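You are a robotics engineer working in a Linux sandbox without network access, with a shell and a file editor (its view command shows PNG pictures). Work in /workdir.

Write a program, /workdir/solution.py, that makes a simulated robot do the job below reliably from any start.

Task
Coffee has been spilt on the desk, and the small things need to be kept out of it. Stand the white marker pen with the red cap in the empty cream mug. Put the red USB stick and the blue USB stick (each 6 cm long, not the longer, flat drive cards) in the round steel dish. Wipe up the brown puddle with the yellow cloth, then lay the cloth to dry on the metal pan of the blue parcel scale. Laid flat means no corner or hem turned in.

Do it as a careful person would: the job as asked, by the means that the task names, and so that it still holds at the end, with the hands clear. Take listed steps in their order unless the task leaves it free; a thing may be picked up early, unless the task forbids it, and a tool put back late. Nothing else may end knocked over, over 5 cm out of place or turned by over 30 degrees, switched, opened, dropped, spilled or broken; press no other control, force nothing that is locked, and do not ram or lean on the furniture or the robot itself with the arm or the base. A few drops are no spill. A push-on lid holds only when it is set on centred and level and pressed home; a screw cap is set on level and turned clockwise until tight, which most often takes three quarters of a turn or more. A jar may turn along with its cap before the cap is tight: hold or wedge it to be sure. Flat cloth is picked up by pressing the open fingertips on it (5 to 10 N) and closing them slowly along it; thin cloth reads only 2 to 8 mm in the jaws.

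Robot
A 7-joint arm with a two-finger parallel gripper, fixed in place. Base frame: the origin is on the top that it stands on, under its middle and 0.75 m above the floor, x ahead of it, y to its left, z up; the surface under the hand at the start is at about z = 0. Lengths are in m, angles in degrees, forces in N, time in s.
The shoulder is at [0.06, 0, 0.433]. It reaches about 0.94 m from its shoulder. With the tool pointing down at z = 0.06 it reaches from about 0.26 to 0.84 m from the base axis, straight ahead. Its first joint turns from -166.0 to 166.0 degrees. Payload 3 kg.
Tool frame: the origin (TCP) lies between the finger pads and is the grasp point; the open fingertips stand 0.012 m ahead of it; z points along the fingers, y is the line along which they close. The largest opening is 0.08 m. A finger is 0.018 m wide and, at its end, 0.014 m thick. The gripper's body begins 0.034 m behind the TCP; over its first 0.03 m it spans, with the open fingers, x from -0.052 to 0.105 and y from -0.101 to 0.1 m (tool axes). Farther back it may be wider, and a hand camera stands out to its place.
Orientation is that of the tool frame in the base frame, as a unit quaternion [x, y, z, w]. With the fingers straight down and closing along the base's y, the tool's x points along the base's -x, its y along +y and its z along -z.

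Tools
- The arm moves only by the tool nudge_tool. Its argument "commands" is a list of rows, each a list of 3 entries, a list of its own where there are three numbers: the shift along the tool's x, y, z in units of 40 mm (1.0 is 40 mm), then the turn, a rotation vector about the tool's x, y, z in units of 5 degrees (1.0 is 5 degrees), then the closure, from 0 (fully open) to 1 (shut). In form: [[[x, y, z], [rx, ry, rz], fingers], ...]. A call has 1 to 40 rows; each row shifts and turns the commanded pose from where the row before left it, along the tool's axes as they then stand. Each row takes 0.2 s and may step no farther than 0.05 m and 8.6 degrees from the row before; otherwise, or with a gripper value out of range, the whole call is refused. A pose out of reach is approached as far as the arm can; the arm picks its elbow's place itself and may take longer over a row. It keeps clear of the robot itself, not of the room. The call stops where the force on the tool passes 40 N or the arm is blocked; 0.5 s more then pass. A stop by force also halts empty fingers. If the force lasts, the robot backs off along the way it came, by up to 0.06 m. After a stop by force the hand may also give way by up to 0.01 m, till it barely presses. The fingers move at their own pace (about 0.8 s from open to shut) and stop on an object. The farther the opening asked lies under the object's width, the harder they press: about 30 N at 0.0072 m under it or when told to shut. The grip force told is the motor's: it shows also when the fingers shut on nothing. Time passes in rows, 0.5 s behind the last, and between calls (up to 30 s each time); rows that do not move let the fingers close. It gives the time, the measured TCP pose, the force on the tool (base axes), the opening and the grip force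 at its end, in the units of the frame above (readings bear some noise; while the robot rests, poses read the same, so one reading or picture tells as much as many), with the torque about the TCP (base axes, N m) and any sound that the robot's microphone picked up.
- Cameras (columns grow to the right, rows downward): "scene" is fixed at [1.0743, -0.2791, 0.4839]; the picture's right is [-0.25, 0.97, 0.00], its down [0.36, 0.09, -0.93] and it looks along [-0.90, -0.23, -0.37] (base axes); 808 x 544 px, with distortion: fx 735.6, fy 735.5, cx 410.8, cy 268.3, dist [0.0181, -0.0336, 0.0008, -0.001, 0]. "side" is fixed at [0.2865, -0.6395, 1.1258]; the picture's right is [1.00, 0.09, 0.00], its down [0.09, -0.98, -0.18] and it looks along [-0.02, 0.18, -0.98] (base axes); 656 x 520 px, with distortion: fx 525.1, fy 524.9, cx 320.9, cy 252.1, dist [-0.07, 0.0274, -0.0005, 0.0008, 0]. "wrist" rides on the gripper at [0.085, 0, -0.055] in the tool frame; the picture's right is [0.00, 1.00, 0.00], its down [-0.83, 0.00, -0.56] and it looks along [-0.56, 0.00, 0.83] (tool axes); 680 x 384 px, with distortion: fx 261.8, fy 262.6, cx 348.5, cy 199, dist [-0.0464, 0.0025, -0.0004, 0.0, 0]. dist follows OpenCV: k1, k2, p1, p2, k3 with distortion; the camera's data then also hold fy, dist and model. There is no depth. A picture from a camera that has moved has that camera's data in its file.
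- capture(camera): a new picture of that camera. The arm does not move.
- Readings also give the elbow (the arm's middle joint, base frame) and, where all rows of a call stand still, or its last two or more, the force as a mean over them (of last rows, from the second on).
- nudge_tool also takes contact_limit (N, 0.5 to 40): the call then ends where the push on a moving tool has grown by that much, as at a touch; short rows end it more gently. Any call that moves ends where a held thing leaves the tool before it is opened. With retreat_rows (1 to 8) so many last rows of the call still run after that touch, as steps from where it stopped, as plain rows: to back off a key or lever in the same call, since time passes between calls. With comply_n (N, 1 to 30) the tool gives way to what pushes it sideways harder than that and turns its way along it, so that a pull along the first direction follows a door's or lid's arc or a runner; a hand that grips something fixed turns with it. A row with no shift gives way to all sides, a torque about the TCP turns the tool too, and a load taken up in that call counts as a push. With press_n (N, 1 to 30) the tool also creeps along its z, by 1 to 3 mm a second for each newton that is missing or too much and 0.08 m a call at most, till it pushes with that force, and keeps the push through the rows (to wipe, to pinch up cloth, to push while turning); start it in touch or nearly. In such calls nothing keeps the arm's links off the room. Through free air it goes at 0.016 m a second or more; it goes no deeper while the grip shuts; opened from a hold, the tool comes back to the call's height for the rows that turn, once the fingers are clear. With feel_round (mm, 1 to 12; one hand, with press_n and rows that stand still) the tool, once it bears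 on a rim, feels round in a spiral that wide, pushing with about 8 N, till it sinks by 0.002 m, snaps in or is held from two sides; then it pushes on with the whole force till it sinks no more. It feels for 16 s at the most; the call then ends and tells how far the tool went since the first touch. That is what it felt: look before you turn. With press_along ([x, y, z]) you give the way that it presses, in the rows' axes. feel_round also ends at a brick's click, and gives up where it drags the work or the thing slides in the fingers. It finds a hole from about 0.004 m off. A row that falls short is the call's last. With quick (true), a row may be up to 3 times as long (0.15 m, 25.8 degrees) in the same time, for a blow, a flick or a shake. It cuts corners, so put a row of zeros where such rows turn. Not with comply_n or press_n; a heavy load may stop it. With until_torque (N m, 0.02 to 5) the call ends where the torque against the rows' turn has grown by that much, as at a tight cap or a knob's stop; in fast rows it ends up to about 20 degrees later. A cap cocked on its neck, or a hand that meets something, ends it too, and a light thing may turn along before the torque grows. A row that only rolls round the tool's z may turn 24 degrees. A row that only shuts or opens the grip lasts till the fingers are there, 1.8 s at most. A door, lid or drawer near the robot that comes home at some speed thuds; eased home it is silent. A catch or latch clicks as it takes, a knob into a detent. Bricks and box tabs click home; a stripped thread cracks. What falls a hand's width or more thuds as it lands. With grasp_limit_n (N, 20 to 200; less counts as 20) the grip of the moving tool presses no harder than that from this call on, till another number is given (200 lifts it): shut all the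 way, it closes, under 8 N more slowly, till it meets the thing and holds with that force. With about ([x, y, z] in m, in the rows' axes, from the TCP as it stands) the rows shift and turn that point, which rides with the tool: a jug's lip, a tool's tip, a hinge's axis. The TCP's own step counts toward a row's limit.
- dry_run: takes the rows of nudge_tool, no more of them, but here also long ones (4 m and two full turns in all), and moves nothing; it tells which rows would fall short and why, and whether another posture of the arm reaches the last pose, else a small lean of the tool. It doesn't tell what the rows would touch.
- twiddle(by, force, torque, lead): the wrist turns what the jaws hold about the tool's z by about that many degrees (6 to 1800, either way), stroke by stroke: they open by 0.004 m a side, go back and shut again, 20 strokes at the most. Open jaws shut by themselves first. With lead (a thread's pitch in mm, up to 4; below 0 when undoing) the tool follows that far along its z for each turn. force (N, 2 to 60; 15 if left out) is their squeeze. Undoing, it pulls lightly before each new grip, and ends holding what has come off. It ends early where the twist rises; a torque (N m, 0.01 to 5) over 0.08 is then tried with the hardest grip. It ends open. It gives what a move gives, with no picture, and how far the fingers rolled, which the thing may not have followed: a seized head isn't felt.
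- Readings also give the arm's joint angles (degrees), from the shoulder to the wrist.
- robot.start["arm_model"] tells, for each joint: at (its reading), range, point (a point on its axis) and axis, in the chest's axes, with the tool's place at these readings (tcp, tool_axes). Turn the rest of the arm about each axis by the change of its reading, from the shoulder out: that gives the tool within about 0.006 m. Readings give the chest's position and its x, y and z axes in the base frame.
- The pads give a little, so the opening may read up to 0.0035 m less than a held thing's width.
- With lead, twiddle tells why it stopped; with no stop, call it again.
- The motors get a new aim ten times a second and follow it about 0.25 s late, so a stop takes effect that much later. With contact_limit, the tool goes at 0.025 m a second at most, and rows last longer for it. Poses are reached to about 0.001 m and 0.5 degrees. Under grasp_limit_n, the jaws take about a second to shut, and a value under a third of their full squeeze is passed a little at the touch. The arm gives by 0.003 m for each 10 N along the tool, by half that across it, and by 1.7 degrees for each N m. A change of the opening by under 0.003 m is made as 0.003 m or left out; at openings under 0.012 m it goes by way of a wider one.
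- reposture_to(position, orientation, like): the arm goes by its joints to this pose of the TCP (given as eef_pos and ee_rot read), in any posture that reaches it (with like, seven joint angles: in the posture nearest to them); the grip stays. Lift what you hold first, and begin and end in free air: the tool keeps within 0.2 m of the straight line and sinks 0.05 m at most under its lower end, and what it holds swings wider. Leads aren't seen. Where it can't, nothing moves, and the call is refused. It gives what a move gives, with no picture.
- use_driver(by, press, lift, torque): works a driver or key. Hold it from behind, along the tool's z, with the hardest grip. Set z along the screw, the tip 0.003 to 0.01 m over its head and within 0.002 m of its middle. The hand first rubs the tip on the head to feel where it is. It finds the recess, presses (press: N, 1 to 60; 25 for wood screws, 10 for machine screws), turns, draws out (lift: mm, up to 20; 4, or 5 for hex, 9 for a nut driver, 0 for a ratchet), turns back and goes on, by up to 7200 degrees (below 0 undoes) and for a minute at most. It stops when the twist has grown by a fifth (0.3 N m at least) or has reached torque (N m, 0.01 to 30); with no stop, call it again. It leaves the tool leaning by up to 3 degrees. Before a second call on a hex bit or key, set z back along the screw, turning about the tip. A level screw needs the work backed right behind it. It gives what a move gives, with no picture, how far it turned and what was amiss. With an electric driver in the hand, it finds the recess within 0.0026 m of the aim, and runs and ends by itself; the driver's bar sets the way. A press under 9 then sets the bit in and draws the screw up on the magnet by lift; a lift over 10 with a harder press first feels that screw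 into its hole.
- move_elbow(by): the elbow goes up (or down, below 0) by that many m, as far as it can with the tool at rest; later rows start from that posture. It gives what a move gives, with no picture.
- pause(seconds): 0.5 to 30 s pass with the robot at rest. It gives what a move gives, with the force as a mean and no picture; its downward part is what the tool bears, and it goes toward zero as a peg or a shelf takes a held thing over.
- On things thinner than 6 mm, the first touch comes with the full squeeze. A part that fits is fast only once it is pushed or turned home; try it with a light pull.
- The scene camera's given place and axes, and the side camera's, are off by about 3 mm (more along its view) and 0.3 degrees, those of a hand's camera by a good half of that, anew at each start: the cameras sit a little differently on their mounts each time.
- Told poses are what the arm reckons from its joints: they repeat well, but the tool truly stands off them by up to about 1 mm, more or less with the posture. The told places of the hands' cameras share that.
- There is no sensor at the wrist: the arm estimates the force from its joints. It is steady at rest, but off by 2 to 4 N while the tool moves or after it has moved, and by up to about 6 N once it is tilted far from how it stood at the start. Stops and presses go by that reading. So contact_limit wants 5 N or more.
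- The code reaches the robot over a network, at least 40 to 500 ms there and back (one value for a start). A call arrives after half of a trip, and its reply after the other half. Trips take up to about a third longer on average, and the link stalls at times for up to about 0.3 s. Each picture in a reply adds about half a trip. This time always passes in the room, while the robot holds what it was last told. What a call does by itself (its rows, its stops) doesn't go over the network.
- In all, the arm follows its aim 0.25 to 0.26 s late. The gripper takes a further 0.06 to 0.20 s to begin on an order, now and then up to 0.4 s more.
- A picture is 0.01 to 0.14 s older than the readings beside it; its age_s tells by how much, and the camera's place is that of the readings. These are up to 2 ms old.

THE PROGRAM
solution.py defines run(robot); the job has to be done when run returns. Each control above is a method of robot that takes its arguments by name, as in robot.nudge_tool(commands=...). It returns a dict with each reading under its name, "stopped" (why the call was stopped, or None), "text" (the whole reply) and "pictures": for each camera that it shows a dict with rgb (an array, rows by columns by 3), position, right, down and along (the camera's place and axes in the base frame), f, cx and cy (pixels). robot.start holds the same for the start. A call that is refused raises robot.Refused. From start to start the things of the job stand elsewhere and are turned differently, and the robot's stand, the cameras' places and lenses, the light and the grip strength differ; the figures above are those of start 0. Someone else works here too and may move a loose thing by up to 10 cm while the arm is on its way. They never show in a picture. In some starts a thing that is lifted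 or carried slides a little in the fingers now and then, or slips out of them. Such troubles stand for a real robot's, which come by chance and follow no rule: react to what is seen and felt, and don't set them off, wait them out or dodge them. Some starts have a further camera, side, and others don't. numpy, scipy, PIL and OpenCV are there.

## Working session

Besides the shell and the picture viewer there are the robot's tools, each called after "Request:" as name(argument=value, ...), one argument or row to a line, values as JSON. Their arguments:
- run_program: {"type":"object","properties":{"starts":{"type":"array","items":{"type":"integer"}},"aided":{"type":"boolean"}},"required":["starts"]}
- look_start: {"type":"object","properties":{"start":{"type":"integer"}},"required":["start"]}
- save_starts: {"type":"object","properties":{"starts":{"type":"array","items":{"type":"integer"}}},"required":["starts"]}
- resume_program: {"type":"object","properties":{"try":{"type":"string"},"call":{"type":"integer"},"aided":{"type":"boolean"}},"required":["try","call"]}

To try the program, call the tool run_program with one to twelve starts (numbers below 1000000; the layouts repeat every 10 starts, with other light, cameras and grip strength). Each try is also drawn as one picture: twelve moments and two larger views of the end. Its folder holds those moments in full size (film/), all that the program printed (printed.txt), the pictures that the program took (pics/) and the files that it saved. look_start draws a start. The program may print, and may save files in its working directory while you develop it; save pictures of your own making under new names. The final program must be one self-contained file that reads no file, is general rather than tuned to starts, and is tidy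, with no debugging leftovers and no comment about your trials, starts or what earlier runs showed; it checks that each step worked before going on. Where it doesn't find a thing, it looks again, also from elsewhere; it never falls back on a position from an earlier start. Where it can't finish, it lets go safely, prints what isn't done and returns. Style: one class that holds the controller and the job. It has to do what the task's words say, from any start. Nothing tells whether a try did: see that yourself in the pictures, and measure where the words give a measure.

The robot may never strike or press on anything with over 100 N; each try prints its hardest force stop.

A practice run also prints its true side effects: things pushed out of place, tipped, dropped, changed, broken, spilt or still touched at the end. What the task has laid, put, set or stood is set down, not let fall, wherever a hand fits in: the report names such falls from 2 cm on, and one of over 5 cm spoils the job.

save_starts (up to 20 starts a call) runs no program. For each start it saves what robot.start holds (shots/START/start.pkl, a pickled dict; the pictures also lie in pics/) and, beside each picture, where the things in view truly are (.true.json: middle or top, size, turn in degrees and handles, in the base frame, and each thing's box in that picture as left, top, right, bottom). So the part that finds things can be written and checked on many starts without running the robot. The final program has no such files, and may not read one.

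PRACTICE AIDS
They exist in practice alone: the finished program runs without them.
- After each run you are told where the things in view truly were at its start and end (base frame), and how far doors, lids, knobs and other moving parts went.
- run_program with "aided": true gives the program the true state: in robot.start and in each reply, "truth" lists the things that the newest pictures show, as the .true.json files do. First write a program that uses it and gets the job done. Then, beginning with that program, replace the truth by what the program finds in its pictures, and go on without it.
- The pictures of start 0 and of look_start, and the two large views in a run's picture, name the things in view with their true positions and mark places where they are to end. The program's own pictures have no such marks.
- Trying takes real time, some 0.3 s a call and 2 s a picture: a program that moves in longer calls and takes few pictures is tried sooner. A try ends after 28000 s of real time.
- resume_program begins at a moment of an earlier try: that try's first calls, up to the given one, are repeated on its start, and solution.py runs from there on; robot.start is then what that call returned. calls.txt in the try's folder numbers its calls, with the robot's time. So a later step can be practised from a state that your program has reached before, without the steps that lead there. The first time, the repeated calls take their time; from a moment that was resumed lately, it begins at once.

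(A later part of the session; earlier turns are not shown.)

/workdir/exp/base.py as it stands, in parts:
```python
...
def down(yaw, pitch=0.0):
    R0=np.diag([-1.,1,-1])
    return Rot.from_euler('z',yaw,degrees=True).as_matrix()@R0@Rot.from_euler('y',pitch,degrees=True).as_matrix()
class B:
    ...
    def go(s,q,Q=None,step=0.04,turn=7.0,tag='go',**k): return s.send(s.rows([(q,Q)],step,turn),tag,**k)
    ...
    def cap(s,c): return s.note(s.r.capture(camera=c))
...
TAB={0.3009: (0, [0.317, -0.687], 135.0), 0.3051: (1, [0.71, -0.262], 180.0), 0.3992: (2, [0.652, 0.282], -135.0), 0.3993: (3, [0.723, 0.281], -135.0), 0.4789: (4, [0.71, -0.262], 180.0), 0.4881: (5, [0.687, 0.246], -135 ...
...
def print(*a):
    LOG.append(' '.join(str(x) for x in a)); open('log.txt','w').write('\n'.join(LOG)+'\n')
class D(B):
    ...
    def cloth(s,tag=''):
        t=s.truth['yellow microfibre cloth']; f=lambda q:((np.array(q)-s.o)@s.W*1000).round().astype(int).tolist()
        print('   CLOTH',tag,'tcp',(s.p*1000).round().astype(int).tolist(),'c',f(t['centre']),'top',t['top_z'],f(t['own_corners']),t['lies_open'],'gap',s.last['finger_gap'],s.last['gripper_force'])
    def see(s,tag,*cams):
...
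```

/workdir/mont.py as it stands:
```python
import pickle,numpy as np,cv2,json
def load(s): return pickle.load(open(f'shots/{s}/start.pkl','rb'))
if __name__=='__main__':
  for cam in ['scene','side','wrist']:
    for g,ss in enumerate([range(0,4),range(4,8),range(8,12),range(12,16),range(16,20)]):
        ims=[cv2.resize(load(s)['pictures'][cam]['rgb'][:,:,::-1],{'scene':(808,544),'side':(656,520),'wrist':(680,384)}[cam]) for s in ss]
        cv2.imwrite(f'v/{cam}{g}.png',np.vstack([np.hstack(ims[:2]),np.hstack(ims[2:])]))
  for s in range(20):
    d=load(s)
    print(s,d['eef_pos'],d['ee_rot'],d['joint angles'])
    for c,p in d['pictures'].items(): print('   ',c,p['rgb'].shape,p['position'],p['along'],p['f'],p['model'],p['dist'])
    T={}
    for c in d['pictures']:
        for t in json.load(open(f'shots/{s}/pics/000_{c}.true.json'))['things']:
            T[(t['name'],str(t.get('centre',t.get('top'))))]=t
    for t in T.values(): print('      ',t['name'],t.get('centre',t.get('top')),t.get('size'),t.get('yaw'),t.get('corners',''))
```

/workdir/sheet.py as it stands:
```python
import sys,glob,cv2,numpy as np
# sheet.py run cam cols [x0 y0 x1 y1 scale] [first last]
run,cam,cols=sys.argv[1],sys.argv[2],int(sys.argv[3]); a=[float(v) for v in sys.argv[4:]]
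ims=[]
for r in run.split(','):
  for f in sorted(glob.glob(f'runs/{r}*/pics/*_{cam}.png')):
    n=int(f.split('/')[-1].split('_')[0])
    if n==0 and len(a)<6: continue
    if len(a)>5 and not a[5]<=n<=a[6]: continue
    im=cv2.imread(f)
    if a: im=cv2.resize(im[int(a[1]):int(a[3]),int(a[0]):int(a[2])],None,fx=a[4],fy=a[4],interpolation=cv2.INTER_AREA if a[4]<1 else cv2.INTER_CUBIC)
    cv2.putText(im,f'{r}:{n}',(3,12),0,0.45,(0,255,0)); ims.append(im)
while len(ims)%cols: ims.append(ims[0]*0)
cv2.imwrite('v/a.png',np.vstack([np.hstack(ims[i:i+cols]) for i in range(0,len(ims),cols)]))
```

Request:
run_program(
  starts=[8,10,5,7,9,0],
  aided=true,
)

```text
start 8: the program ran to its end; ended at 28 s after 18 calls; force stops 0; side effects: pad was laid on the spill, not wiped over it; picture: runs/004_start8/film.png
truly, at the start (base frame, m): marker pen middle [0.259, -0.093, 0.009], turned -93.0 degrees; mug top [0.45, -0.18, 0.007], turned -90.0 degrees; usb stick middle [0.513, -0.3, 0.005], turned 27.0 degrees; dish top [0.32, -0.26, 0.014], turned 180.0 degrees; usb stick middle [0.559, -0.541, 0.005], turned 47.0 degrees; yellow microfibre cloth middle [0.598, -0.054, 0.003], its own corners [[0.673, 0.033, 0.003], [0.516, 0.021, 0.006], [0.525, -0.136, 0.003], [0.682, -0.124, 0.005]], 100% lying open; parcel scale pan top [0.66, -0.312, 0.032], turned 180.0 degrees; spray head middle [0.42, -0.56, 0.124], slid to 0.0 (shut 0.0, open 0.005); spare heat sink middle [0.3, -0.42, 0.016], turned 180.0 degrees; mug middle [0.45, -0.198, 0.048], turned -90.0 degrees; steel parts dish middle [0.32, -0.26, 0.021], turned 180.0 degrees; screen cleaner middle [0.42, -0.56, 0.056], turned 180.0 degrees; pen pot middle [0.31, -0.57, 0.049], turned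 180.0 degrees; red precision screwdriver middle [0.325, -0.593, 0.068], turned -145.0 degrees; green precision screwdriver middle [0.289, -0.588, 0.068], turned 130.0 degrees; paste pot lid middle [0.17, -0.41, 0.023], turned 180.0 degrees
truly, at the end (base frame, m): marker pen middle [0.259, -0.093, 0.009], turned -93.0 degrees; mug top [0.45, -0.18, 0.007], turned -90.0 degrees; usb stick middle [0.513, -0.3, 0.005], turned 27.0 degrees; dish top [0.32, -0.26, 0.014], turned 180.0 degrees; usb stick middle [0.559, -0.541, 0.005], turned 47.0 degrees; yellow microfibre cloth middle [0.67, -0.325, 0.035], its own corners [[0.765, -0.262, 0.032], [0.612, -0.231, 0.038], [0.579, -0.384, 0.035], [0.731, -0.415, 0.035]], 100% lying open; parcel scale pan top [0.66, -0.312, 0.032], turned 180.0 degrees; scale pan middle [0.66, -0.313, 0.03], slid to -0.0 (shut 0.0, open 0.004); parcel scale middle [0.66, -0.29, 0.011], turned 180.0 degrees; scale tare key middle [0.598, -0.208, 0.024], slid to -0.0 (shut 0.0, open 0.002); bud pot lid middle [0.755, -0.57, 0.081], turned 180.0 degrees; cotton bud middle [0.753, -0.553, 0.04], turned 7.0 degrees; cotton bud middle [0.741, -0.56, 0.04], turned 52.0 degrees; mug middle [0.45, -0.198, 0.048], turned -90.0 degrees; cotton bud middle [0.766, -0.557, 0.04], turned -38.0 degrees; cotton bud middle [0.738, -0.572, 0.04], turned 97.0 degrees
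truly, parts that move: spray head slides from 0 (shut) to 5 (open) mm: 0 at the start, 0 to 0 on the way, 0 at the end; scale tare key slides from 0 (shut) to 2 (open) mm: -0 at the start, -0 to -0 on the way, -0 at the end; scale pan slides from 0 (shut) to 4 (open) mm: -0 at the start, -0 to 0.1 on the way, -0 at the end

start 10: the program ran to its end; ended at 26 s after 18 calls; force stops 0; side effects: none; picture: runs/004_start10/film.png
truly, at the start (base frame, m): marker pen middle [0.156, -0.171, 0.009], turned -15.0 degrees; mug top [0.262, -0.445, 0.007], turned -135.0 degrees; usb stick middle [0.235, -0.576, 0.005], turned -125.0 degrees; dish top [0.156, -0.367, 0.014], turned -138.0 degrees; usb stick middle [0.115, -0.699, 0.005], turned -168.0 degrees; yellow microfibre cloth middle [0.456, -0.46, 0.003], its own corners [[0.57, -0.452, 0.003], [0.451, -0.35, 0.006], [0.346, -0.467, 0.003], [0.465, -0.569, 0.005]], 100% lying open; parcel scale pan top [0.317, -0.687, 0.032], turned 135.0 degrees; steel parts dish middle [0.156, -0.367, 0.021], turned -138.0 degrees; mug middle [0.249, -0.458, 0.048], turned -135.0 degrees; returned memory module middle [0.049, -0.311, 0.002], turned 149.0 degrees; spare memory module middle [-0.011, -0.279, 0.002], turned 116.0 degrees; spare heat sink middle [-0.014, -0.509, 0.016], turned 135.0 degrees; paste pot lid middle [-0.099, -0.41, 0.023], turned 135.0 degrees; thermal paste pot middle [-0.099, -0.41, 0.012], turned 135.0 degrees; scale tare key middle [0.346, -0.57, 0.024], slid to -0.0 (shut 0.0, open 0.002); spray head middle [-0.028, -0.693, 0.124], slid to 0.0 (shut 0.0, open 0.005)
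truly, at the end (base frame, m): marker pen middle [0.156, -0.171, 0.009], turned -15.0 degrees; mug top [0.262, -0.445, 0.007], turned -135.0 degrees; usb stick middle [0.235, -0.576, 0.005], turned -125.0 degrees; dish top [0.156, -0.367, 0.014], turned -138.0 degrees; usb stick middle [0.115, -0.699, 0.005], turned -168.0 degrees; yellow microfibre cloth middle [0.317, -0.704, 0.037], its own corners [[0.345, -0.693, 0.035], [0.316, -0.595, 0.038], [0.211, -0.711, 0.035], [0.332, -0.811, 0.036]], 93% lying open; parcel scale pan top [0.317, -0.687, 0.032], turned 135.0 degrees; scale pan middle [0.316, -0.688, 0.03], slid to -0.0 (shut 0.0, open 0.004); parcel scale middle [0.332, -0.672, 0.011], turned 135.0 degrees; scale tare key middle [0.346, -0.57, 0.024], slid to -0.0 (shut 0.0, open 0.002); cotton bud middle [0.212, -0.923, 0.04], turned -38.0 degrees; cotton bud middle [0.199, -0.92, 0.04], turned 7.0 degrees; cotton bud middle [0.219, -0.935, 0.04], turned -83.0 degrees; bud pot lid middle [0.202, -0.937, 0.081], turned 135.0 degrees; cotton bud middle [0.188, -0.926, 0.04], turned 52.0 degrees; cotton bud pot middle [0.202, -0.937, 0.041], turned 135.0 degrees
truly, parts that move: scale tare key slides from 0 (shut) to 2 (open) mm: -0 at the start, -0 to -0 on the way, -0 at the end; spray head slides from 0 (shut) to 5 (open) mm: 0 at the start, 0 to 0 on the way, 0 at the end; scale pan slides from 0 (shut) to 4 (open) mm: -0 at the start, -0 to -0 on the way, -0 at the end

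start 5: the program ran to its end; ended at 26 s after 18 calls; force stops 0; side effects: pad was laid on the spill, not wiped over it; picture: runs/004_start5/film.png
truly, at the start (base frame, m): marker pen middle [0.266, 0.177, 0.009], turned -171.0 degrees; mug top [0.514, 0.121, 0.007], turned -45.0 degrees; usb stick middle [0.366, 0.156, 0.005], turned -141.0 degrees; dish top [0.41, 0.043, 0.014], turned -135.0 degrees; usb stick middle [0.724, -0.006, 0.005], turned -111.0 degrees; yellow microfibre cloth middle [0.46, 0.385, 0.003], its own corners [[0.452, 0.499, 0.003], [0.35, 0.38, 0.006], [0.467, 0.276, 0.003], [0.569, 0.395, 0.005]], 100% lying open; parcel scale pan top [0.687, 0.246, 0.032], turned -135.0 degrees; mug middle [0.527, 0.108, 0.048], turned -45.0 degrees; steel parts dish middle [0.41, 0.043, 0.021], turned -135.0 degrees; scale tare key middle [0.57, 0.276, 0.024], slid to -0.0 (shut 0.0, open 0.002); spray head middle [0.693, -0.099, 0.124], slid to 0.0 (shut 0.0, open 0.005); spare heat sink middle [0.509, -0.085, 0.016], turned -135.0 degrees; scale pan middle [0.688, 0.246, 0.03], slid to -0.0 (shut 0.0, open 0.004); returned memory module middle [0.311, -0.021, 0.002], turned -121.0 degrees; parcel scale middle [0.672, 0.262, 0.011], turned -135.0 degrees; screen cleaner middle [0.693, -0.099, 0.056], turned -135.0 degrees
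truly, at the end (base frame, m): marker pen middle [0.266, 0.177, 0.009], turned -171.0 degrees; mug top [0.514, 0.121, 0.007], turned -45.0 degrees; usb stick middle [0.366, 0.156, 0.005], turned -141.0 degrees; dish top [0.41, 0.043, 0.014], turned -135.0 degrees; usb stick middle [0.724, -0.006, 0.005], turned -111.0 degrees; yellow microfibre cloth middle [0.465, 0.386, 0.003], its own corners [[0.458, 0.499, 0.003], [0.354, 0.381, 0.005], [0.473, 0.278, 0.003], [0.575, 0.396, 0.005]], 100% lying open; parcel scale pan top [0.687, 0.246, 0.032], turned -135.0 degrees; scale pan middle [0.688, 0.246, 0.03], slid to -0.0 (shut 0.0, open 0.004); parcel scale middle [0.672, 0.262, 0.011], turned -135.0 degrees; scale tare key middle [0.57, 0.276, 0.024], slid to -0.0 (shut 0.0, open 0.002); mug middle [0.527, 0.108, 0.048], turned -45.0 degrees; bud pot lid middle [0.937, 0.131, 0.081], turned -135.0 degrees; cotton bud middle [0.923, 0.142, 0.04], turned 52.0 degrees; cotton bud middle [0.92, 0.129, 0.04], turned 97.0 degrees; cotton bud middle [0.935, 0.148, 0.04], turned 7.0 degrees; cotton bud middle [0.926, 0.117, 0.04], turned 142.0 degrees
truly, parts that move: scale tare key slides from 0 (shut) to 2 (open) mm: -0 at the start, -0 to -0 on the way, -0 at the end; spray head slides from 0 (shut) to 5 (open) mm: 0 at the start, 0 to 0 on the way, 0 at the end; scale pan slides from 0 (shut) to 4 (open) mm: -0 at the start, -0 to -0 on the way, -0 at the end

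start 7: the program ran to its end; ended at 28 s after 18 calls; force stops 0; side effects: none; picture: runs/004_start7/film.png
truly, at the start (base frame, m): marker pen middle [0.309, 0.302, 0.009], turned 129.0 degrees; mug top [0.467, 0.171, 0.007], turned -40.0 degrees; usb stick middle [0.56, 0.075, 0.005], turned 28.0 degrees; dish top [0.332, 0.106, 0.014], turned 134.0 degrees; usb stick middle [0.792, -0.032, 0.005], turned -98.0 degrees; yellow microfibre cloth middle [0.46, 0.385, 0.003], its own corners [[0.452, 0.499, 0.003], [0.35, 0.38, 0.006], [0.467, 0.276, 0.003], [0.569, 0.395, 0.005]], 100% lying open; parcel scale pan top [0.687, 0.246, 0.032], turned -135.0 degrees; paste pot lid middle [0.41, -0.17, 0.023], turned -135.0 degrees; spare heat sink middle [0.509, -0.085, 0.016], turned -135.0 degrees; rescue disc middle [0.488, -0.247, 0.063], turned -135.0 degrees; thermal paste pot middle [0.41, -0.17, 0.012], turned -135.0 degrees; returned memory module middle [0.311, -0.021, 0.002], turned -121.0 degrees; spray head middle [0.693, -0.099, 0.124], slid to 0.0 (shut 0.0, open 0.005); backup disc middle [0.508, -0.267, 0.063], turned -135.0 degrees; spare memory module middle [0.279, -0.081, 0.002], turned -154.0 degrees; steel parts dish middle [0.332, 0.106, 0.021], turned 134.0 degrees
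truly, at the end (base frame, m): marker pen middle [0.309, 0.302, 0.009], turned 129.0 degrees; mug top [0.467, 0.171, 0.007], turned -40.0 degrees; usb stick middle [0.56, 0.075, 0.005], turned 28.0 degrees; dish top [0.332, 0.106, 0.014], turned 134.0 degrees; usb stick middle [0.792, -0.032, 0.005], turned -98.0 degrees; yellow microfibre cloth middle [0.7, 0.244, 0.041], its own corners [[0.693, 0.35, 0.035], [0.598, 0.225, 0.035], [0.733, 0.241, 0.034], [0.742, 0.259, 0.035]], 67% lying open; parcel scale pan top [0.687, 0.246, 0.032], turned -135.0 degrees; scale pan middle [0.688, 0.246, 0.03], slid to -0.0 (shut 0.0, open 0.004); parcel scale middle [0.672, 0.262, 0.011], turned -135.0 degrees; scale tare key middle [0.57, 0.276, 0.024], slid to -0.0 (shut 0.0, open 0.002); mug middle [0.481, 0.159, 0.048], turned -40.0 degrees; bud pot lid middle [0.937, 0.131, 0.081], turned -135.0 degrees; cotton bud middle [0.923, 0.142, 0.04], turned 52.0 degrees; cotton bud middle [0.92, 0.129, 0.04], turned 97.0 degrees; cotton bud middle [0.935, 0.148, 0.04], turned 7.0 degrees; cotton bud middle [0.926, 0.117, 0.04], turned 142.0 degrees
truly, parts that move: spray head slides from 0 (shut) to 5 (open) mm: 0 at the start, 0 to 0 on the way, 0 at the end; scale tare key slides from 0 (shut) to 2 (open) mm: -0 at the start, -0 to -0 on the way, -0 at the end; scale pan slides from 0 (shut) to 4 (open) mm: -0 at the start, -0 to 0.4 on the way, -0 at the end

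start 9: the program ran to its end; ended at 32 s after 18 calls; force stops 0; side effects: none; picture: runs/004_start9/film.png
truly, at the start (base frame, m): marker pen middle [0.344, -0.023, 0.009], turned 107.0 degrees; mug top [0.514, -0.239, 0.007], turned -171.0 degrees; usb stick middle [0.443, -0.386, 0.005], turned 46.0 degrees; dish top [0.32, -0.26, 0.014], turned 180.0 degrees; usb stick middle [0.545, -0.577, 0.005], turned -69.0 degrees; yellow microfibre cloth middle [0.598, -0.053, 0.003], its own corners [[0.673, 0.033, 0.003], [0.516, 0.021, 0.006], [0.525, -0.135, 0.003], [0.682, -0.124, 0.005]], 100% lying open; parcel scale pan top [0.66, -0.312, 0.032], turned 180.0 degrees; spray head middle [0.42, -0.56, 0.124], slid to 0.0 (shut 0.0, open 0.005); mug middle [0.496, -0.242, 0.048], turned -171.0 degrees; paper note middle [0.605, -0.483, 0.601], its own corners [[0.638, -0.44, 0.6], [0.562, -0.45, 0.6], [0.573, -0.526, 0.6], [0.648, -0.515, 0.6]], 100% lying open; blue microfibre cloth middle [0.267, -0.532, 0.603], its own corners [[0.324, -0.479, 0.603], [0.219, -0.479, 0.606], [0.211, -0.583, 0.603], [0.316, -0.583, 0.604]], 100% lying open; steel parts dish middle [0.32, -0.26, 0.021], turned 180.0 degrees; spare heat sink middle [0.3, -0.42, 0.016], turned -180.0 degrees; screen cleaner middle [0.42, -0.56, 0.056], turned -180.0 degrees; scale tare key middle [0.598, -0.208, 0.024], slid to -0.0 (shut 0.0, open 0.002); pen pot middle [0.31, -0.57, 0.049], turned -180.0 degrees
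truly, at the end (base frame, m): marker pen middle [0.344, -0.023, 0.009], turned 107.0 degrees; mug top [0.514, -0.239, 0.007], turned -171.0 degrees; usb stick middle [0.443, -0.386, 0.005], turned 46.0 degrees; usb stick middle [0.545, -0.577, 0.005], turned -69.0 degrees; yellow microfibre cloth middle [0.662, -0.337, 0.036], its own corners [[0.75, -0.265, 0.034], [0.594, -0.252, 0.037], [0.585, -0.407, 0.03], [0.726, -0.418, 0.026]], 96% lying open; parcel scale pan top [0.66, -0.312, 0.032], turned 180.0 degrees; scale pan middle [0.66, -0.312, 0.03], slid to -0.0 (shut 0.0, open 0.004); parcel scale middle [0.66, -0.29, 0.011], turned 180.0 degrees; scale tare key middle [0.598, -0.208, 0.024], slid to -0.0 (shut 0.0, open 0.002); mug middle [0.496, -0.242, 0.048], turned -171.0 degrees; bud pot lid middle [0.755, -0.57, 0.081], turned -180.0 degrees; cotton bud middle [0.753, -0.553, 0.04], turned 7.0 degrees; cotton bud middle [0.741, -0.559, 0.04], turned 52.0 degrees; cotton bud middle [0.766, -0.556, 0.04], turned -38.0 degrees; cotton bud middle [0.738, -0.572, 0.04], turned 97.0 degrees; cotton bud middle [0.772, -0.568, 0.04], turned -83.0 degrees
truly, parts that move: spray head slides from 0 (shut) to 5 (open) mm: 0 at the start, 0 to 0 on the way, 0 at the end; scale tare key slides from 0 (shut) to 2 (open) mm: -0 at the start, -0 to -0 on the way, -0 at the end; scale pan slides from 0 (shut) to 4 (open) mm: -0 at the start, -0 to 0.2 on the way, -0 at the end

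start 0: the program ran to its end; ended at 27 s after 18 calls; force stops 0; side effects: none; picture: runs/004_start0/film.png
truly, at the start (base frame, m): marker pen middle [0.156, -0.171, 0.009], turned -15.0 degrees; mug top [0.262, -0.445, 0.007], turned -135.0 degrees; usb stick middle [0.235, -0.576, 0.005], turned -125.0 degrees; dish top [0.156, -0.367, 0.014], turned -138.0 degrees; usb stick middle [0.115, -0.699, 0.005], turned -168.0 degrees; yellow microfibre cloth middle [0.456, -0.46, 0.003], its own corners [[0.57, -0.452, 0.003], [0.451, -0.35, 0.006], [0.346, -0.467, 0.003], [0.465, -0.569, 0.005]], 100% lying open; parcel scale pan top [0.317, -0.687, 0.032], turned 135.0 degrees; mug middle [0.249, -0.458, 0.048], turned -135.0 degrees; steel parts dish middle [0.156, -0.367, 0.021], turned -138.0 degrees; scale tare key middle [0.346, -0.57, 0.024], slid to -0.0 (shut 0.0, open 0.002); returned memory module middle [0.049, -0.311, 0.002], turned 149.0 degrees; parcel scale middle [0.332, -0.672, 0.011], turned 135.0 degrees; scale pan middle [0.316, -0.688, 0.03], slid to -0.0 (shut 0.0, open 0.004); spare memory module middle [-0.011, -0.279, 0.002], turned 116.0 degrees; spare heat sink middle [-0.014, -0.509, 0.016], turned 135.0 degrees
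truly, at the end (base frame, m): marker pen middle [0.156, -0.171, 0.009], turned -15.0 degrees; mug top [0.262, -0.445, 0.007], turned -135.0 degrees; usb stick middle [0.235, -0.576, 0.005], turned -125.0 degrees; dish top [0.156, -0.367, 0.014], turned -138.0 degrees; usb stick middle [0.115, -0.699, 0.005], turned -168.0 degrees; yellow microfibre cloth middle [0.317, -0.696, 0.037], its own corners [[0.349, -0.689, 0.035], [0.315, -0.586, 0.038], [0.21, -0.703, 0.035], [0.331, -0.803, 0.037]], 95% lying open; parcel scale pan top [0.317, -0.687, 0.032], turned 135.0 degrees; scale pan middle [0.316, -0.688, 0.03], slid to -0.0 (shut 0.0, open 0.004); parcel scale middle [0.332, -0.672, 0.011], turned 135.0 degrees; scale tare key middle [0.346, -0.57, 0.024], slid to -0.0 (shut 0.0, open 0.002); cotton bud middle [0.212, -0.923, 0.04], turned -38.0 degrees; cotton bud middle [0.199, -0.92, 0.04], turned 7.0 degrees; cotton bud middle [0.219, -0.935, 0.04], turned -83.0 degrees; bud pot lid middle [0.202, -0.937, 0.081], turned 135.0 degrees; cotton bud middle [0.188, -0.926, 0.04], turned 52.0 degrees; cotton bud pot middle [0.202, -0.937, 0.041], turned 135.0 degrees
truly, parts that move: scale tare key slides from 0 (shut) to 2 (open) mm: -0 at the start, -0 to -0 on the way, -0 at the end; scale pan slides from 0 (shut) to 4 (open) mm: -0 at the start, -0 to -0 on the way, -0 at the end; spray head slides from 0 (shut) to 5 (open) mm: 0 at the start, 0 to 0 on the way, 0 at the end
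```

```bash
cd /workdir; for s in 8 10 5 7 9 0; do echo == $s; grep -E "CLOTH|stop st" runs/004_start$s/log.txt | cut -c1-200; done;  python3 sheet.py 004_start8,004_start10,004_start5,004_start7,004_start9,004_start0 wrist 3 0 0 680 384 0.6
```

```text
== 8
go t 6.3 p [0.6023, -0.105, 0.0163] F [0.9, 1.4, 2.9] gap 0.0284 0.0 stop stopped in row 5: the force on the tool changed by as much as was asked; the commanded pose now lies on the row's line, as far
   CLOTH pinched tcp [602, -105, 16] c [599, -62, 3] top 0.012 [[673, 22, 3], [518, 10, 5], [534, -145, 3], [675, -134, 4]] 0.95 gap 0.0033 42.9
   CLOTH hang tcp [660, -198, 181] c [665, -192, 115] top 0.177 [[719, -163, 42], [628, -185, 30], [594, -197, 132], [729, -208, 139]] 0.25 gap 0.0033 43.0
   CLOTH half tcp [659, -293, 113] c [662, -264, 63] top 0.109 [[730, -195, 29], [630, -198, 28], [597, -312, 65], [718, -330, 78]] 0.6 gap 0.0033 43.1
   CLOTH near tcp [660, -360, 91] c [667, -330, 49] top 0.087 [[758, -273, 33], [604, -250, 38], [606, -389, 41], [717, -402, 57]] 0.81 gap 0.0033 43.0
   CLOTH down tcp [660, -366, 52] c [668, -333, 37] top 0.05 [[760, -270, 33], [606, -248, 38], [596, -401, 35], [709, -415, 30]] 0.89 gap 0.0033 43.4
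   CLOTH end tcp [680, -309, 200] c [670, -325, 35] top 0.039 [[765, -262, 32], [612, -231, 38], [579, -384, 35], [731, -415, 35]] 1.0 gap 0.0277 0.2
== 10
go t 7.0 p [0.4635, -0.5339, 0.0164] F [2.6, 0.2, 5.4] gap 0.0284 0.1 stop stopped in row 6: the force on the tool changed by as much as was asked; the commanded pose now lies on the row's line, as fa
   CLOTH pinched tcp [655, -100, 16] c [607, -61, 3] top 0.012 [[683, 24, 3], [527, 13, 6], [535, -143, 3], [674, -117, 3]] 1.0 gap 0.0041 22.3
   CLOTH hang tcp [557, -211, 236] c [557, -212, 155] top 0.231 [[635, -190, 138], [566, -211, 50], [477, -267, 142], [568, -224, 201]] 0.2 gap 0.0041 22.3
   CLOTH half tcp [641, -293, 147] c [618, -277, 74] top 0.14 [[685, -265, 35], [553, -219, 9], [590, -364, 47], [652, -306, 111]] 0.5 gap 0.0041 21.5
   CLOTH near tcp [706, -358, 96] c [666, -323, 48] top 0.089 [[684, -296, 36], [594, -246, 37], [601, -404, 35], [716, -371, 60]] 0.79 gap 0.0041 22.3
   CLOTH down tcp [705, -358, 94] c [666, -323, 48] top 0.088 [[684, -296, 36], [594, -246, 37], [600, -403, 35], [716, -371, 59]] 0.8 gap 0.0041 21.7
   CLOTH end tcp [706, -359, 103] c [672, -324, 37] top 0.053 [[684, -296, 35], [594, -248, 38], [602, -404, 35], [758, -389, 36]] 0.93 gap 0.0281 0.0
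== 5
go t 6.3 p [0.5399, 0.3923, 0.0173] F [0.9, 0.2, 2.0] gap 0.0282 0.0 stop stopped in row 4: the force on the tool changed by as much as was asked; the commanded pose now lies on the row's line, as far
fingers t 9.8 p [0.5398, 0.3925, 0.0174] F [1.8, -0.4, 1.7] gap 0.0043 0.0 stop stopped in row 10: the held thing left the tool; the commanded pose is now the measured one real 11.7
   CLOTH pinched tcp [660, -104, 17] c [602, -56, 3] top 0.009 [[678, 22, 3], [520, 18, 6], [536, -137, 3], [684, -124, 6]] 0.96 gap 0.0043 0.0
   CLOTH hang tcp [557, -209, 243] c [602, -56, 3] top 0.005 [[677, 29, 3], [520, 19, 5], [531, -138, 3], [687, -127, 5]] 1.0 gap 0.0 30.4
   CLOTH half tcp [643, -297, 151] c [602, -56, 3] top 0.005 [[677, 29, 3], [520, 19, 5], [531, -138, 3], [687, -127, 5]] 1.0 gap 0.0 30.8
   CLOTH near tcp [713, -366, 92] c [602, -56, 3] top 0.005 [[677, 29, 3], [520, 19, 5], [531, -138, 3], [687, -127, 5]] 1.0 gap 0.0 30.8
   CLOTH down tcp [717, -369, 50] c [602, -56, 3] top 0.005 [[677, 29, 3], [520, 19, 5], [531, -138, 3], [687, -127, 5]] 1.0 gap 0.0 30.1
   CLOTH end tcp [681, -310, 200] c [602, -56, 3] top 0.005 [[677, 29, 3], [520, 19, 5], [531, -138, 3], [687, -127, 5]] 1.0 gap 0.0279 0.0
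== 7
go t 9.4 p [0.5086, 0.3436, 0.0164] F [-1.7, -1.8, 3.0] gap 0.0278 0.0 stop stopped in row 5: the force on the tool changed by as much as was asked; the commanded pose now lies on the row's line, as f
   CLOTH pinched tcp [603, -117, 16] c [599, -56, 3] top 0.011 [[673, 28, 3], [516, 15, 6], [540, -139, 3], [670, -128, 5]] 0.95 gap 0.0035 43.2
   CLOTH hang tcp [659, -199, 193] c [657, -176, 121] top 0.188 [[711, -147, 48], [610, -164, 47], [665, -219, 117], [671, -217, 113]] 0.34 gap 0.0032 42.5
   CLOTH half tcp [661, -300, 123] c [659, -258, 60] top 0.118 [[729, -192, 25], [603, -229, 24], [668, -316, 45], [676, -319, 43]] 0.49 gap 0.0032 42.8
   CLOTH near tcp [660, -373, 92] c [661, -318, 48] top 0.087 [[737, -246, 35], [581, -254, 35], [678, -350, 34], [697, -352, 35]] 0.61 gap 0.0032 43.3
   CLOTH down tcp [661, -378, 53] c [661, -322, 39] top 0.052 [[738, -248, 35], [582, -259, 34], [678, -349, 33], [698, -349, 34]] 0.64 gap 0.0032 43.3
   CLOTH end tcp [680, -310, 197] c [668, -323, 41] top 0.058 [[738, -243, 35], [582, -264, 35], [689, -348, 34], [708, -342, 35]] 0.67 gap 0.0278 0.2
== 9
go t 6.8 p [0.6023, -0.1183, 0.0162] F [-0.2, 0.6, 2.2] gap 0.0279 0.1 stop stopped in row 5: the force on the tool changed by as much as was asked; the commanded pose now lies on the row's line, as f
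   CLOTH pinched tcp [604, -118, 15] c [599, -64, 3] top 0.011 [[674, 22, 3], [518, 9, 6], [532, -146, 3], [677, -135, 3]] 0.98 gap 0.0039 23.2
   CLOTH hang tcp [660, -198, 195] c [665, -195, 121] top 0.19 [[723, -175, 43], [619, -189, 36], [595, -213, 151], [729, -213, 163]] 0.26 gap 0.0039 22.9
   CLOTH half tcp [659, -298, 122] c [664, -261, 67] top 0.117 [[736, -204, 26], [602, -225, 28], [629, -327, 62], [709, -334, 84]] 0.53 gap 0.0039 22.4
   CLOTH near tcp [660, -373, 92] c [665, -332, 48] top 0.088 [[751, -266, 34], [595, -253, 37], [614, -399, 37], [716, -410, 59]] 0.85 gap 0.0039 22.6
   CLOTH down tcp [660, -378, 52] c [662, -336, 36] top 0.05 [[750, -268, 34], [595, -253, 37], [592, -405, 31], [716, -419, 32]] 0.9 gap 0.0039 23.3
   CLOTH end tcp [680, -310, 200] c [662, -337, 36] top 0.054 [[750, -265, 34], [594, -252, 37], [585, -407, 30], [726, -418, 26]] 0.96 gap 0.0282 0.0
== 0
go t 6.8 p [0.4642, -0.5482, 0.0164] F [-1.0, 1.0, 3.6] gap 0.0281 0.1 stop stopped in row 4: the force on the tool changed by as much as was asked; the commanded pose now lies on the row's line, as f
   CLOTH pinched tcp [666, -110, 16] c [607, -61, 3] top 0.01 [[683, 25, 3], [526, 13, 6], [535, -143, 3], [674, -117, 1]] 1.0 gap 0.0039 30.3
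   CLOTH hang tcp [556, -209, 250] c [557, -211, 158] top 0.242 [[640, -213, 146], [547, -192, 51], [544, -298, 149], [562, -215, 225]] 0.17 gap 0.0039 29.9
   CLOTH half tcp [646, -299, 155] c [618, -274, 73] top 0.148 [[686, -262, 35], [553, -212, 10], [590, -358, 41], [652, -305, 130]] 0.53 gap 0.0039 29.8
   CLOTH near tcp [706, -359, 103] c [661, -318, 48] top 0.095 [[683, -290, 36], [587, -242, 38], [595, -398, 35], [712, -366, 78]] 0.82 gap 0.0039 29.8
   CLOTH down tcp [706, -359, 101] c [661, -318, 48] top 0.094 [[683, -290, 36], [587, -242, 38], [595, -398, 35], [712, -366, 77]] 0.82 gap 0.0039 30.5
   CLOTH end tcp [707, -360, 104] c [666, -318, 37] top 0.053 [[684, -291, 35], [587, -242, 38], [596, -399, 35], [752, -384, 37]] 0.95 gap 0.0277 0.1
```

View /workdir/v/a.png

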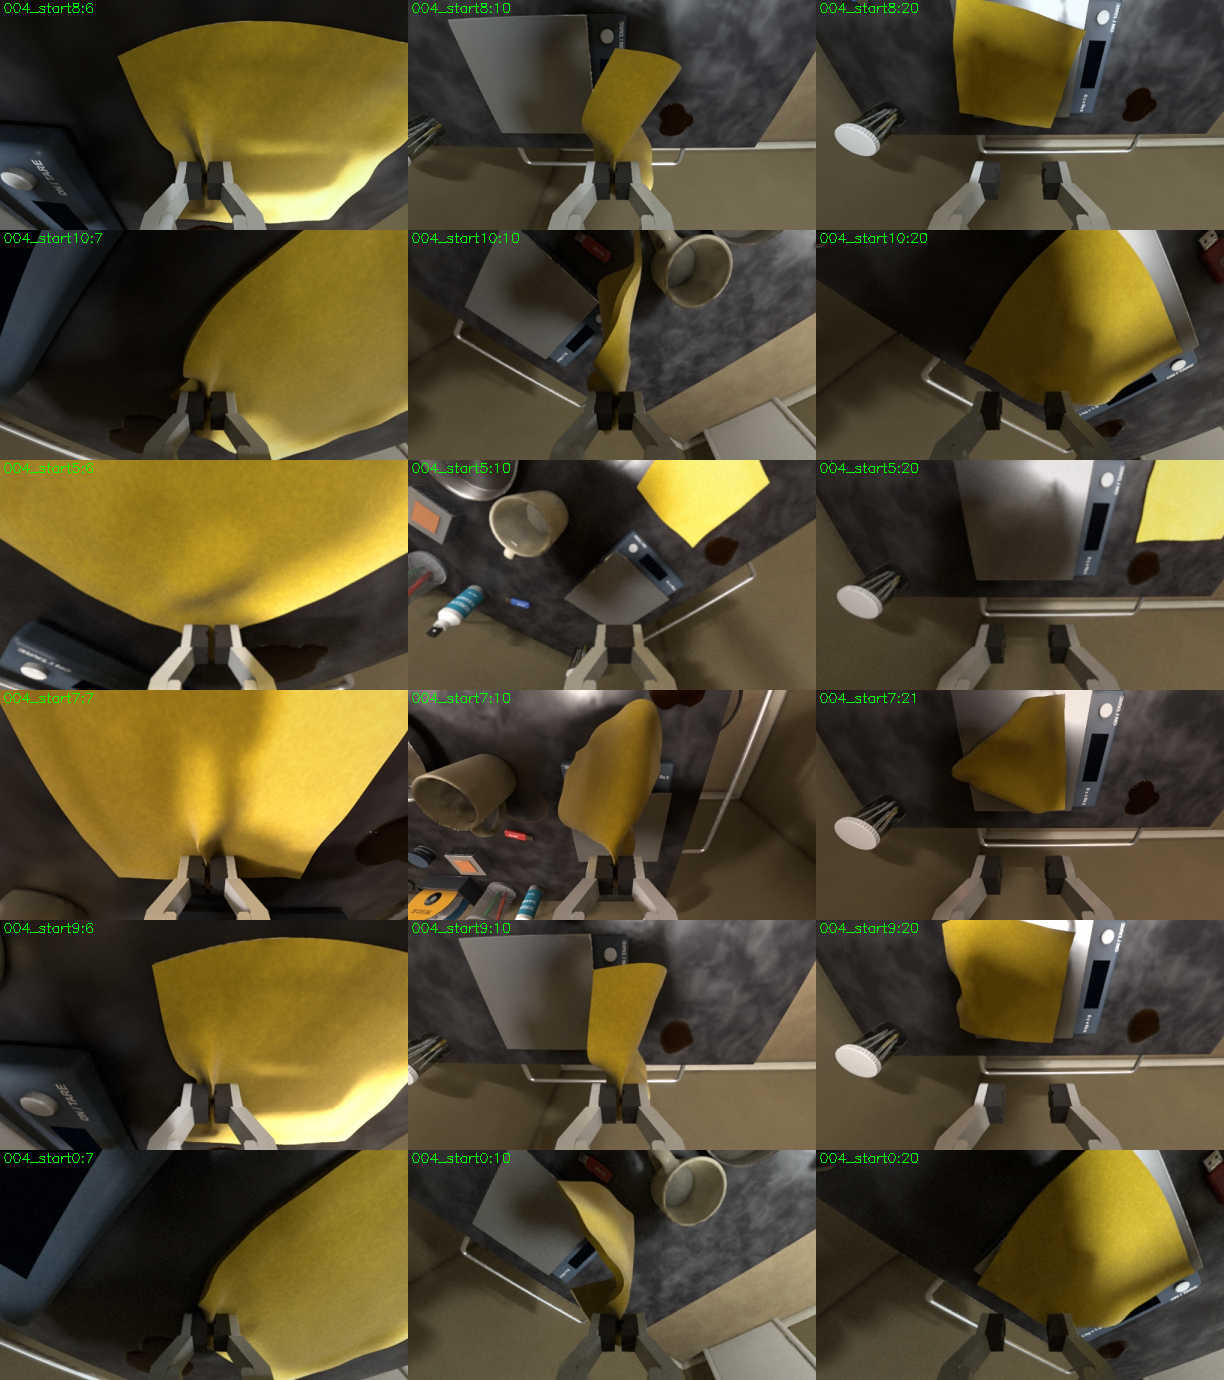

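```bash
cd /workdir
python3 - <<'E'
from mont import *
from scipy.spatial.transform import Rotation as Rot
for s in range(10):
    d=load(s); T={}
    for k in (s,s+10):
      for c in d['pictures']:
        for t in json.load(open(f'shots/{k}/pics/000_{c}.true.json'))['things']:
            T[(t['name'],str(t.get('centre',t.get('top'))))]=t
    pan=[t for t in T.values() if t['name']=='parcel scale pan'][0]
    W=Rot.from_euler('z',pan['yaw']-180,degrees=True).as_matrix(); o=np.array([*pan['top'][:2],0])-W@[0.66,-0.312,0]
    f=lambda q:((np.array(q)-o)@W)[:2].round(2).tolist()
    out=[]
    for t in T.values():
        if t['name'] in('marker pen','usb stick','yellow microfibre cloth','dish') or (t['name']=='mug' and 'top' in t):
            q=t.get('centre',t.get('top')); out.append('%s %s r%.2f a%d'%(t['name'][:3],f(q),np.hypot(q[0]-.06,q[1]),np.degrees(np.arctan2(q[1],q[0]-.06))))
    print(s,pan['yaw'],'base',f([0,0,0]),*out)
    if s==8:
        print([(t['name'],t.get('centre'),t.get('size')) for t in T.values() if 'size' in t and 'centre' in t and 'bud' not in t['name'] and t['centre'][2]<0.3])
E
```

```text
0 135.0 base [-0.05, -0.05] mar [0.18, -0.06] r0.20 a-60 mug [0.45, -0.18] r0.49 a-65 usb [0.52, -0.29] r0.60 a-73 dis [0.32, -0.2] r0.38 a-75 usb [0.53, -0.46] r0.70 a-85 yel [0.6, -0.05] r0.61 a-49
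1 180.0 base [-0.05, -0.05] mar [0.22, 0.06] r0.24 a27 mug [0.49, -0.2] r0.51 a-17 usb [0.45, -0.3] r0.51 a-29 dis [0.32, -0.26] r0.37 a-34 usb [0.5, -0.45] r0.64 a-39 yel [0.6, -0.05] r0.59 a0
2 -135.0 base [-0.0, -0.05] mar [0.39, -0.02] r0.35 a57 mug [0.45, -0.18] r0.42 a32 usb [0.3, -0.13] r0.26 a36 dis [0.32, -0.26] r0.32 a13 usb [0.4, -0.44] r0.50 a1 yel [0.6, -0.05] r0.56 a49
3 -135.0 base [-0.05, 0.0] mar [0.28, 0.05] r0.30 a62 mug [0.37, -0.13] r0.39 a32 usb [0.54, -0.25] r0.58 a23 dis [0.36, -0.28] r0.43 a12 usb [0.5, -0.38] r0.61 a11 yel [0.6, -0.05] r0.61 a43
4 180.0 base [-0.05, -0.05] mar [0.21, 0.0] r0.21 a14 mug [0.43, 0.04] r0.43 a11 usb [0.44, -0.27] r0.48 a-26 dis [0.32, -0.26] r0.37 a-34 usb [0.68, -0.47] r0.78 a-32 yel [0.6, -0.05] r0.59 a0 yel [0.6, -0.05] r0.59 a0
5 -135.0 base [0.0, -0.0] mar [0.31, -0.06] r0.27 a40 mug [0.45, -0.28] r0.47 a14 usb [0.37, -0.15] r0.34 a27 dis [0.32, -0.26] r0.35 a7 usb [0.51, -0.52] r0.66 a0 yel [0.6, -0.05] r0.56 a43
6 -135.0 base [-0.0, -0.05] mar [0.32, -0.03] r0.28 a58 mug [0.45, -0.18] r0.42 a32 usb [0.45, -0.32] r0.47 a16 dis [0.32, -0.26] r0.32 a13 usb [0.55, -0.51] r0.66 a5 yel [0.6, -0.05] r0.56 a49
7 -135.0 base [0.0, -0.0] mar [0.43, -0.01] r0.39 a50 mug [0.45, -0.21] r0.44 a22 usb [0.45, -0.34] r0.51 a8 dis [0.31, -0.16] r0.29 a21 usb [0.54, -0.58] r0.73 a-2 yel [0.6, -0.05] r0.56 a43 mug [0.45, -0.21] r0.44 a22 usb [0.54, -0.58] r0.73 a-2
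8 180.0 base [0.0, 0.0] mar [0.26, -0.09] r0.22 a-25 mug [0.45, -0.18] r0.43 a-24 usb [0.51, -0.3] r0.54 a-33 dis [0.32, -0.26] r0.37 a-45 usb [0.56, -0.54] r0.74 a-47 yel [0.6, -0.05] r0.54 a-5
[('marker pen', [0.259, -0.093, 0.009], [0.135, 0.02, 0.018]), ('usb stick', [0.513, -0.3, 0.005], [0.058, 0.018, 0.009]), ('usb stick', [0.559, -0.541, 0.005], [0.058, 0.018, 0.009]), ('spare heat sink', [0.3, -0.42, 0.016], [0.07, 0.07, 0.031]), ('mug', [0.45, -0.198, 0.048], [0.116, 0.078, 0.095]), ('steel parts dish', [0.32, -0.26, 0.021], [0.15, 0.146, 0.042]), ('screen cleaner', [0.42, -0.56, 0.056], [0.042, 0.042, 0.112]), ('pen pot', [0.31, -0.57, 0.049], [0.08, 0.08, 0.098]), ('red precision screwdriver', [0.325, -0.593, 0.068], [0.01, 0.009, 0.13]), ('green precision screwdriver', [0.289, -0.588, 0.068], [0.01, 0.009, 0.13]), ('paste pot lid', [0.17, -0.41, 0.023], [0.053, 0.052, 0.009]), ('rescue disc', [0.17, -0.52, 0.063], [0.12, 0.12, 0.001]), ('thermal paste pot', [0.17, -0.41, 0.012], [0.048, 0.048, 0.024]), ('backup disc', [0.17, -0.548, 0.063], [0.12, 0.12, 0.001]), ('spare memory module', [0.14, -0.255, 0.002], [0.03, 0.07, 0.003]), ('drivers disc', [0.17, -0.576, 0.063], [0.12, 0.12, 0.001]), ('returned memory module', [0.205, -0.235, 0.002], [0.03, 0.07, 0.003])]
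9 180.0 base [0.0, 0.0] mar [0.34, -0.02] r0.28 a-4 mug [0.51, -0.24] r0.51 a-27 usb [0.44, -0.39] r0.54 a-45 dis [0.32, -0.26] r0.37 a-45 usb [0.55, -0.58] r0.75 a-49 yel [0.6, -0.05] r0.54 a-5 yel [0.6, -0.05] r0.54 a-5
```

```bash
cd /workdir; python3 - <<'E'
from mont import *
L={}
for s in range(10):
    T={}
    for k in (s,s+10):
      for c in ('scene','side','wrist'):
        for t in json.load(open(f'shots/{k}/pics/000_{c}.true.json'))['things']:
            T.setdefault((t['name'],str(t.get('centre',t.get('top')))),t)
    g=lambda n,key:[(t[key],t.get('yaw',t.get('own_corners'))) for t in T.values() if t['name']==n and key in t]
    L[s]=dict(marker=g('marker pen','centre')[0],mug=g('mug','top')[0],dish=g('dish','top')[0],red=g('usb stick','centre')[0],blue=g('usb stick','centre')[1],cloth=g('yellow microfibre cloth','centre')[0],pan=g('parcel scale pan','top')[0])
open('exp/lay.py','w').write('LAY='+repr(L)+'\n')
E
cat exp/base.py exp/lay.py > solution.py; cat >> solution.py <<'E'
def U(a): return np.array([np.cos(np.radians(a)),np.sin(np.radians(a)),0])
S=np.array([0.06,0,0])
def az(q): return np.degrees(np.arctan2(q[1],q[0]-0.06))
def run(robot):
    b=B(robot); no=TAB[robot.start['eef_pos'][0]][0]; L=LAY[no%10]
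    a0=az(L['cloth'][0]); rec=[robot.start['arm_model']]
    def at(p,R):
        b.go(p,R); b.cap('wrist'); rec.append({k:b.last[k] for k in('eef_pos','ee_rot','joint angles','elbow')})
    b.go(S+0.38*U(az(b.p))+[0,0,0.25],down(az(b.p)*0.5))
    rec.append({k:b.last[k] for k in('eef_pos','ee_rot','joint angles','elbow')})
    for r,da,z,pitch in [(0.36,-28,0.25,22),(0.36,8,0.25,22),(0.58,0,0.24,15),(0.58,-28,0.22,15)]:
        a=a0+da; p=S+r*U(a)+[0,0,z]; R=down(a,pitch)
        for d in (0.05*U(a+90),0,-0.05*U(a)): at(p+d,R)
    for n in ('blue','red','dish','mug','marker','cloth','puddle','pan'):
        if n=='puddle':
            q=np.array(L['pan'][0])+Rot.from_euler('z',L['pan'][1]-180,degrees=True).apply([0.075,0.219,0])
        else: q=np.array(L[n][0])
        a=az(q); z={'blue':0.14,'red':0.14,'marker':0.15,'puddle':0.15}.get(n,0.19)
        if n in('blue','puddle'): q=q-0.04*U(a)
        if n=='marker': q=q+0.05*U(a)
        p=np.array([q[0],q[1],z]); R=down(a,{'blue':0,'red':0,'puddle':0}.get(n,15))
        if n=='blue':
            p=p+0.05*U(L['pan'][1]-90)
            for d in (0.04*U(a+90),0,-0.04*U(a)): at(p+d,R)
        else: at(p,R)
    pickle.dump(rec,open('rec.pkl','wb'))
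E
```

```text
(no output)
```

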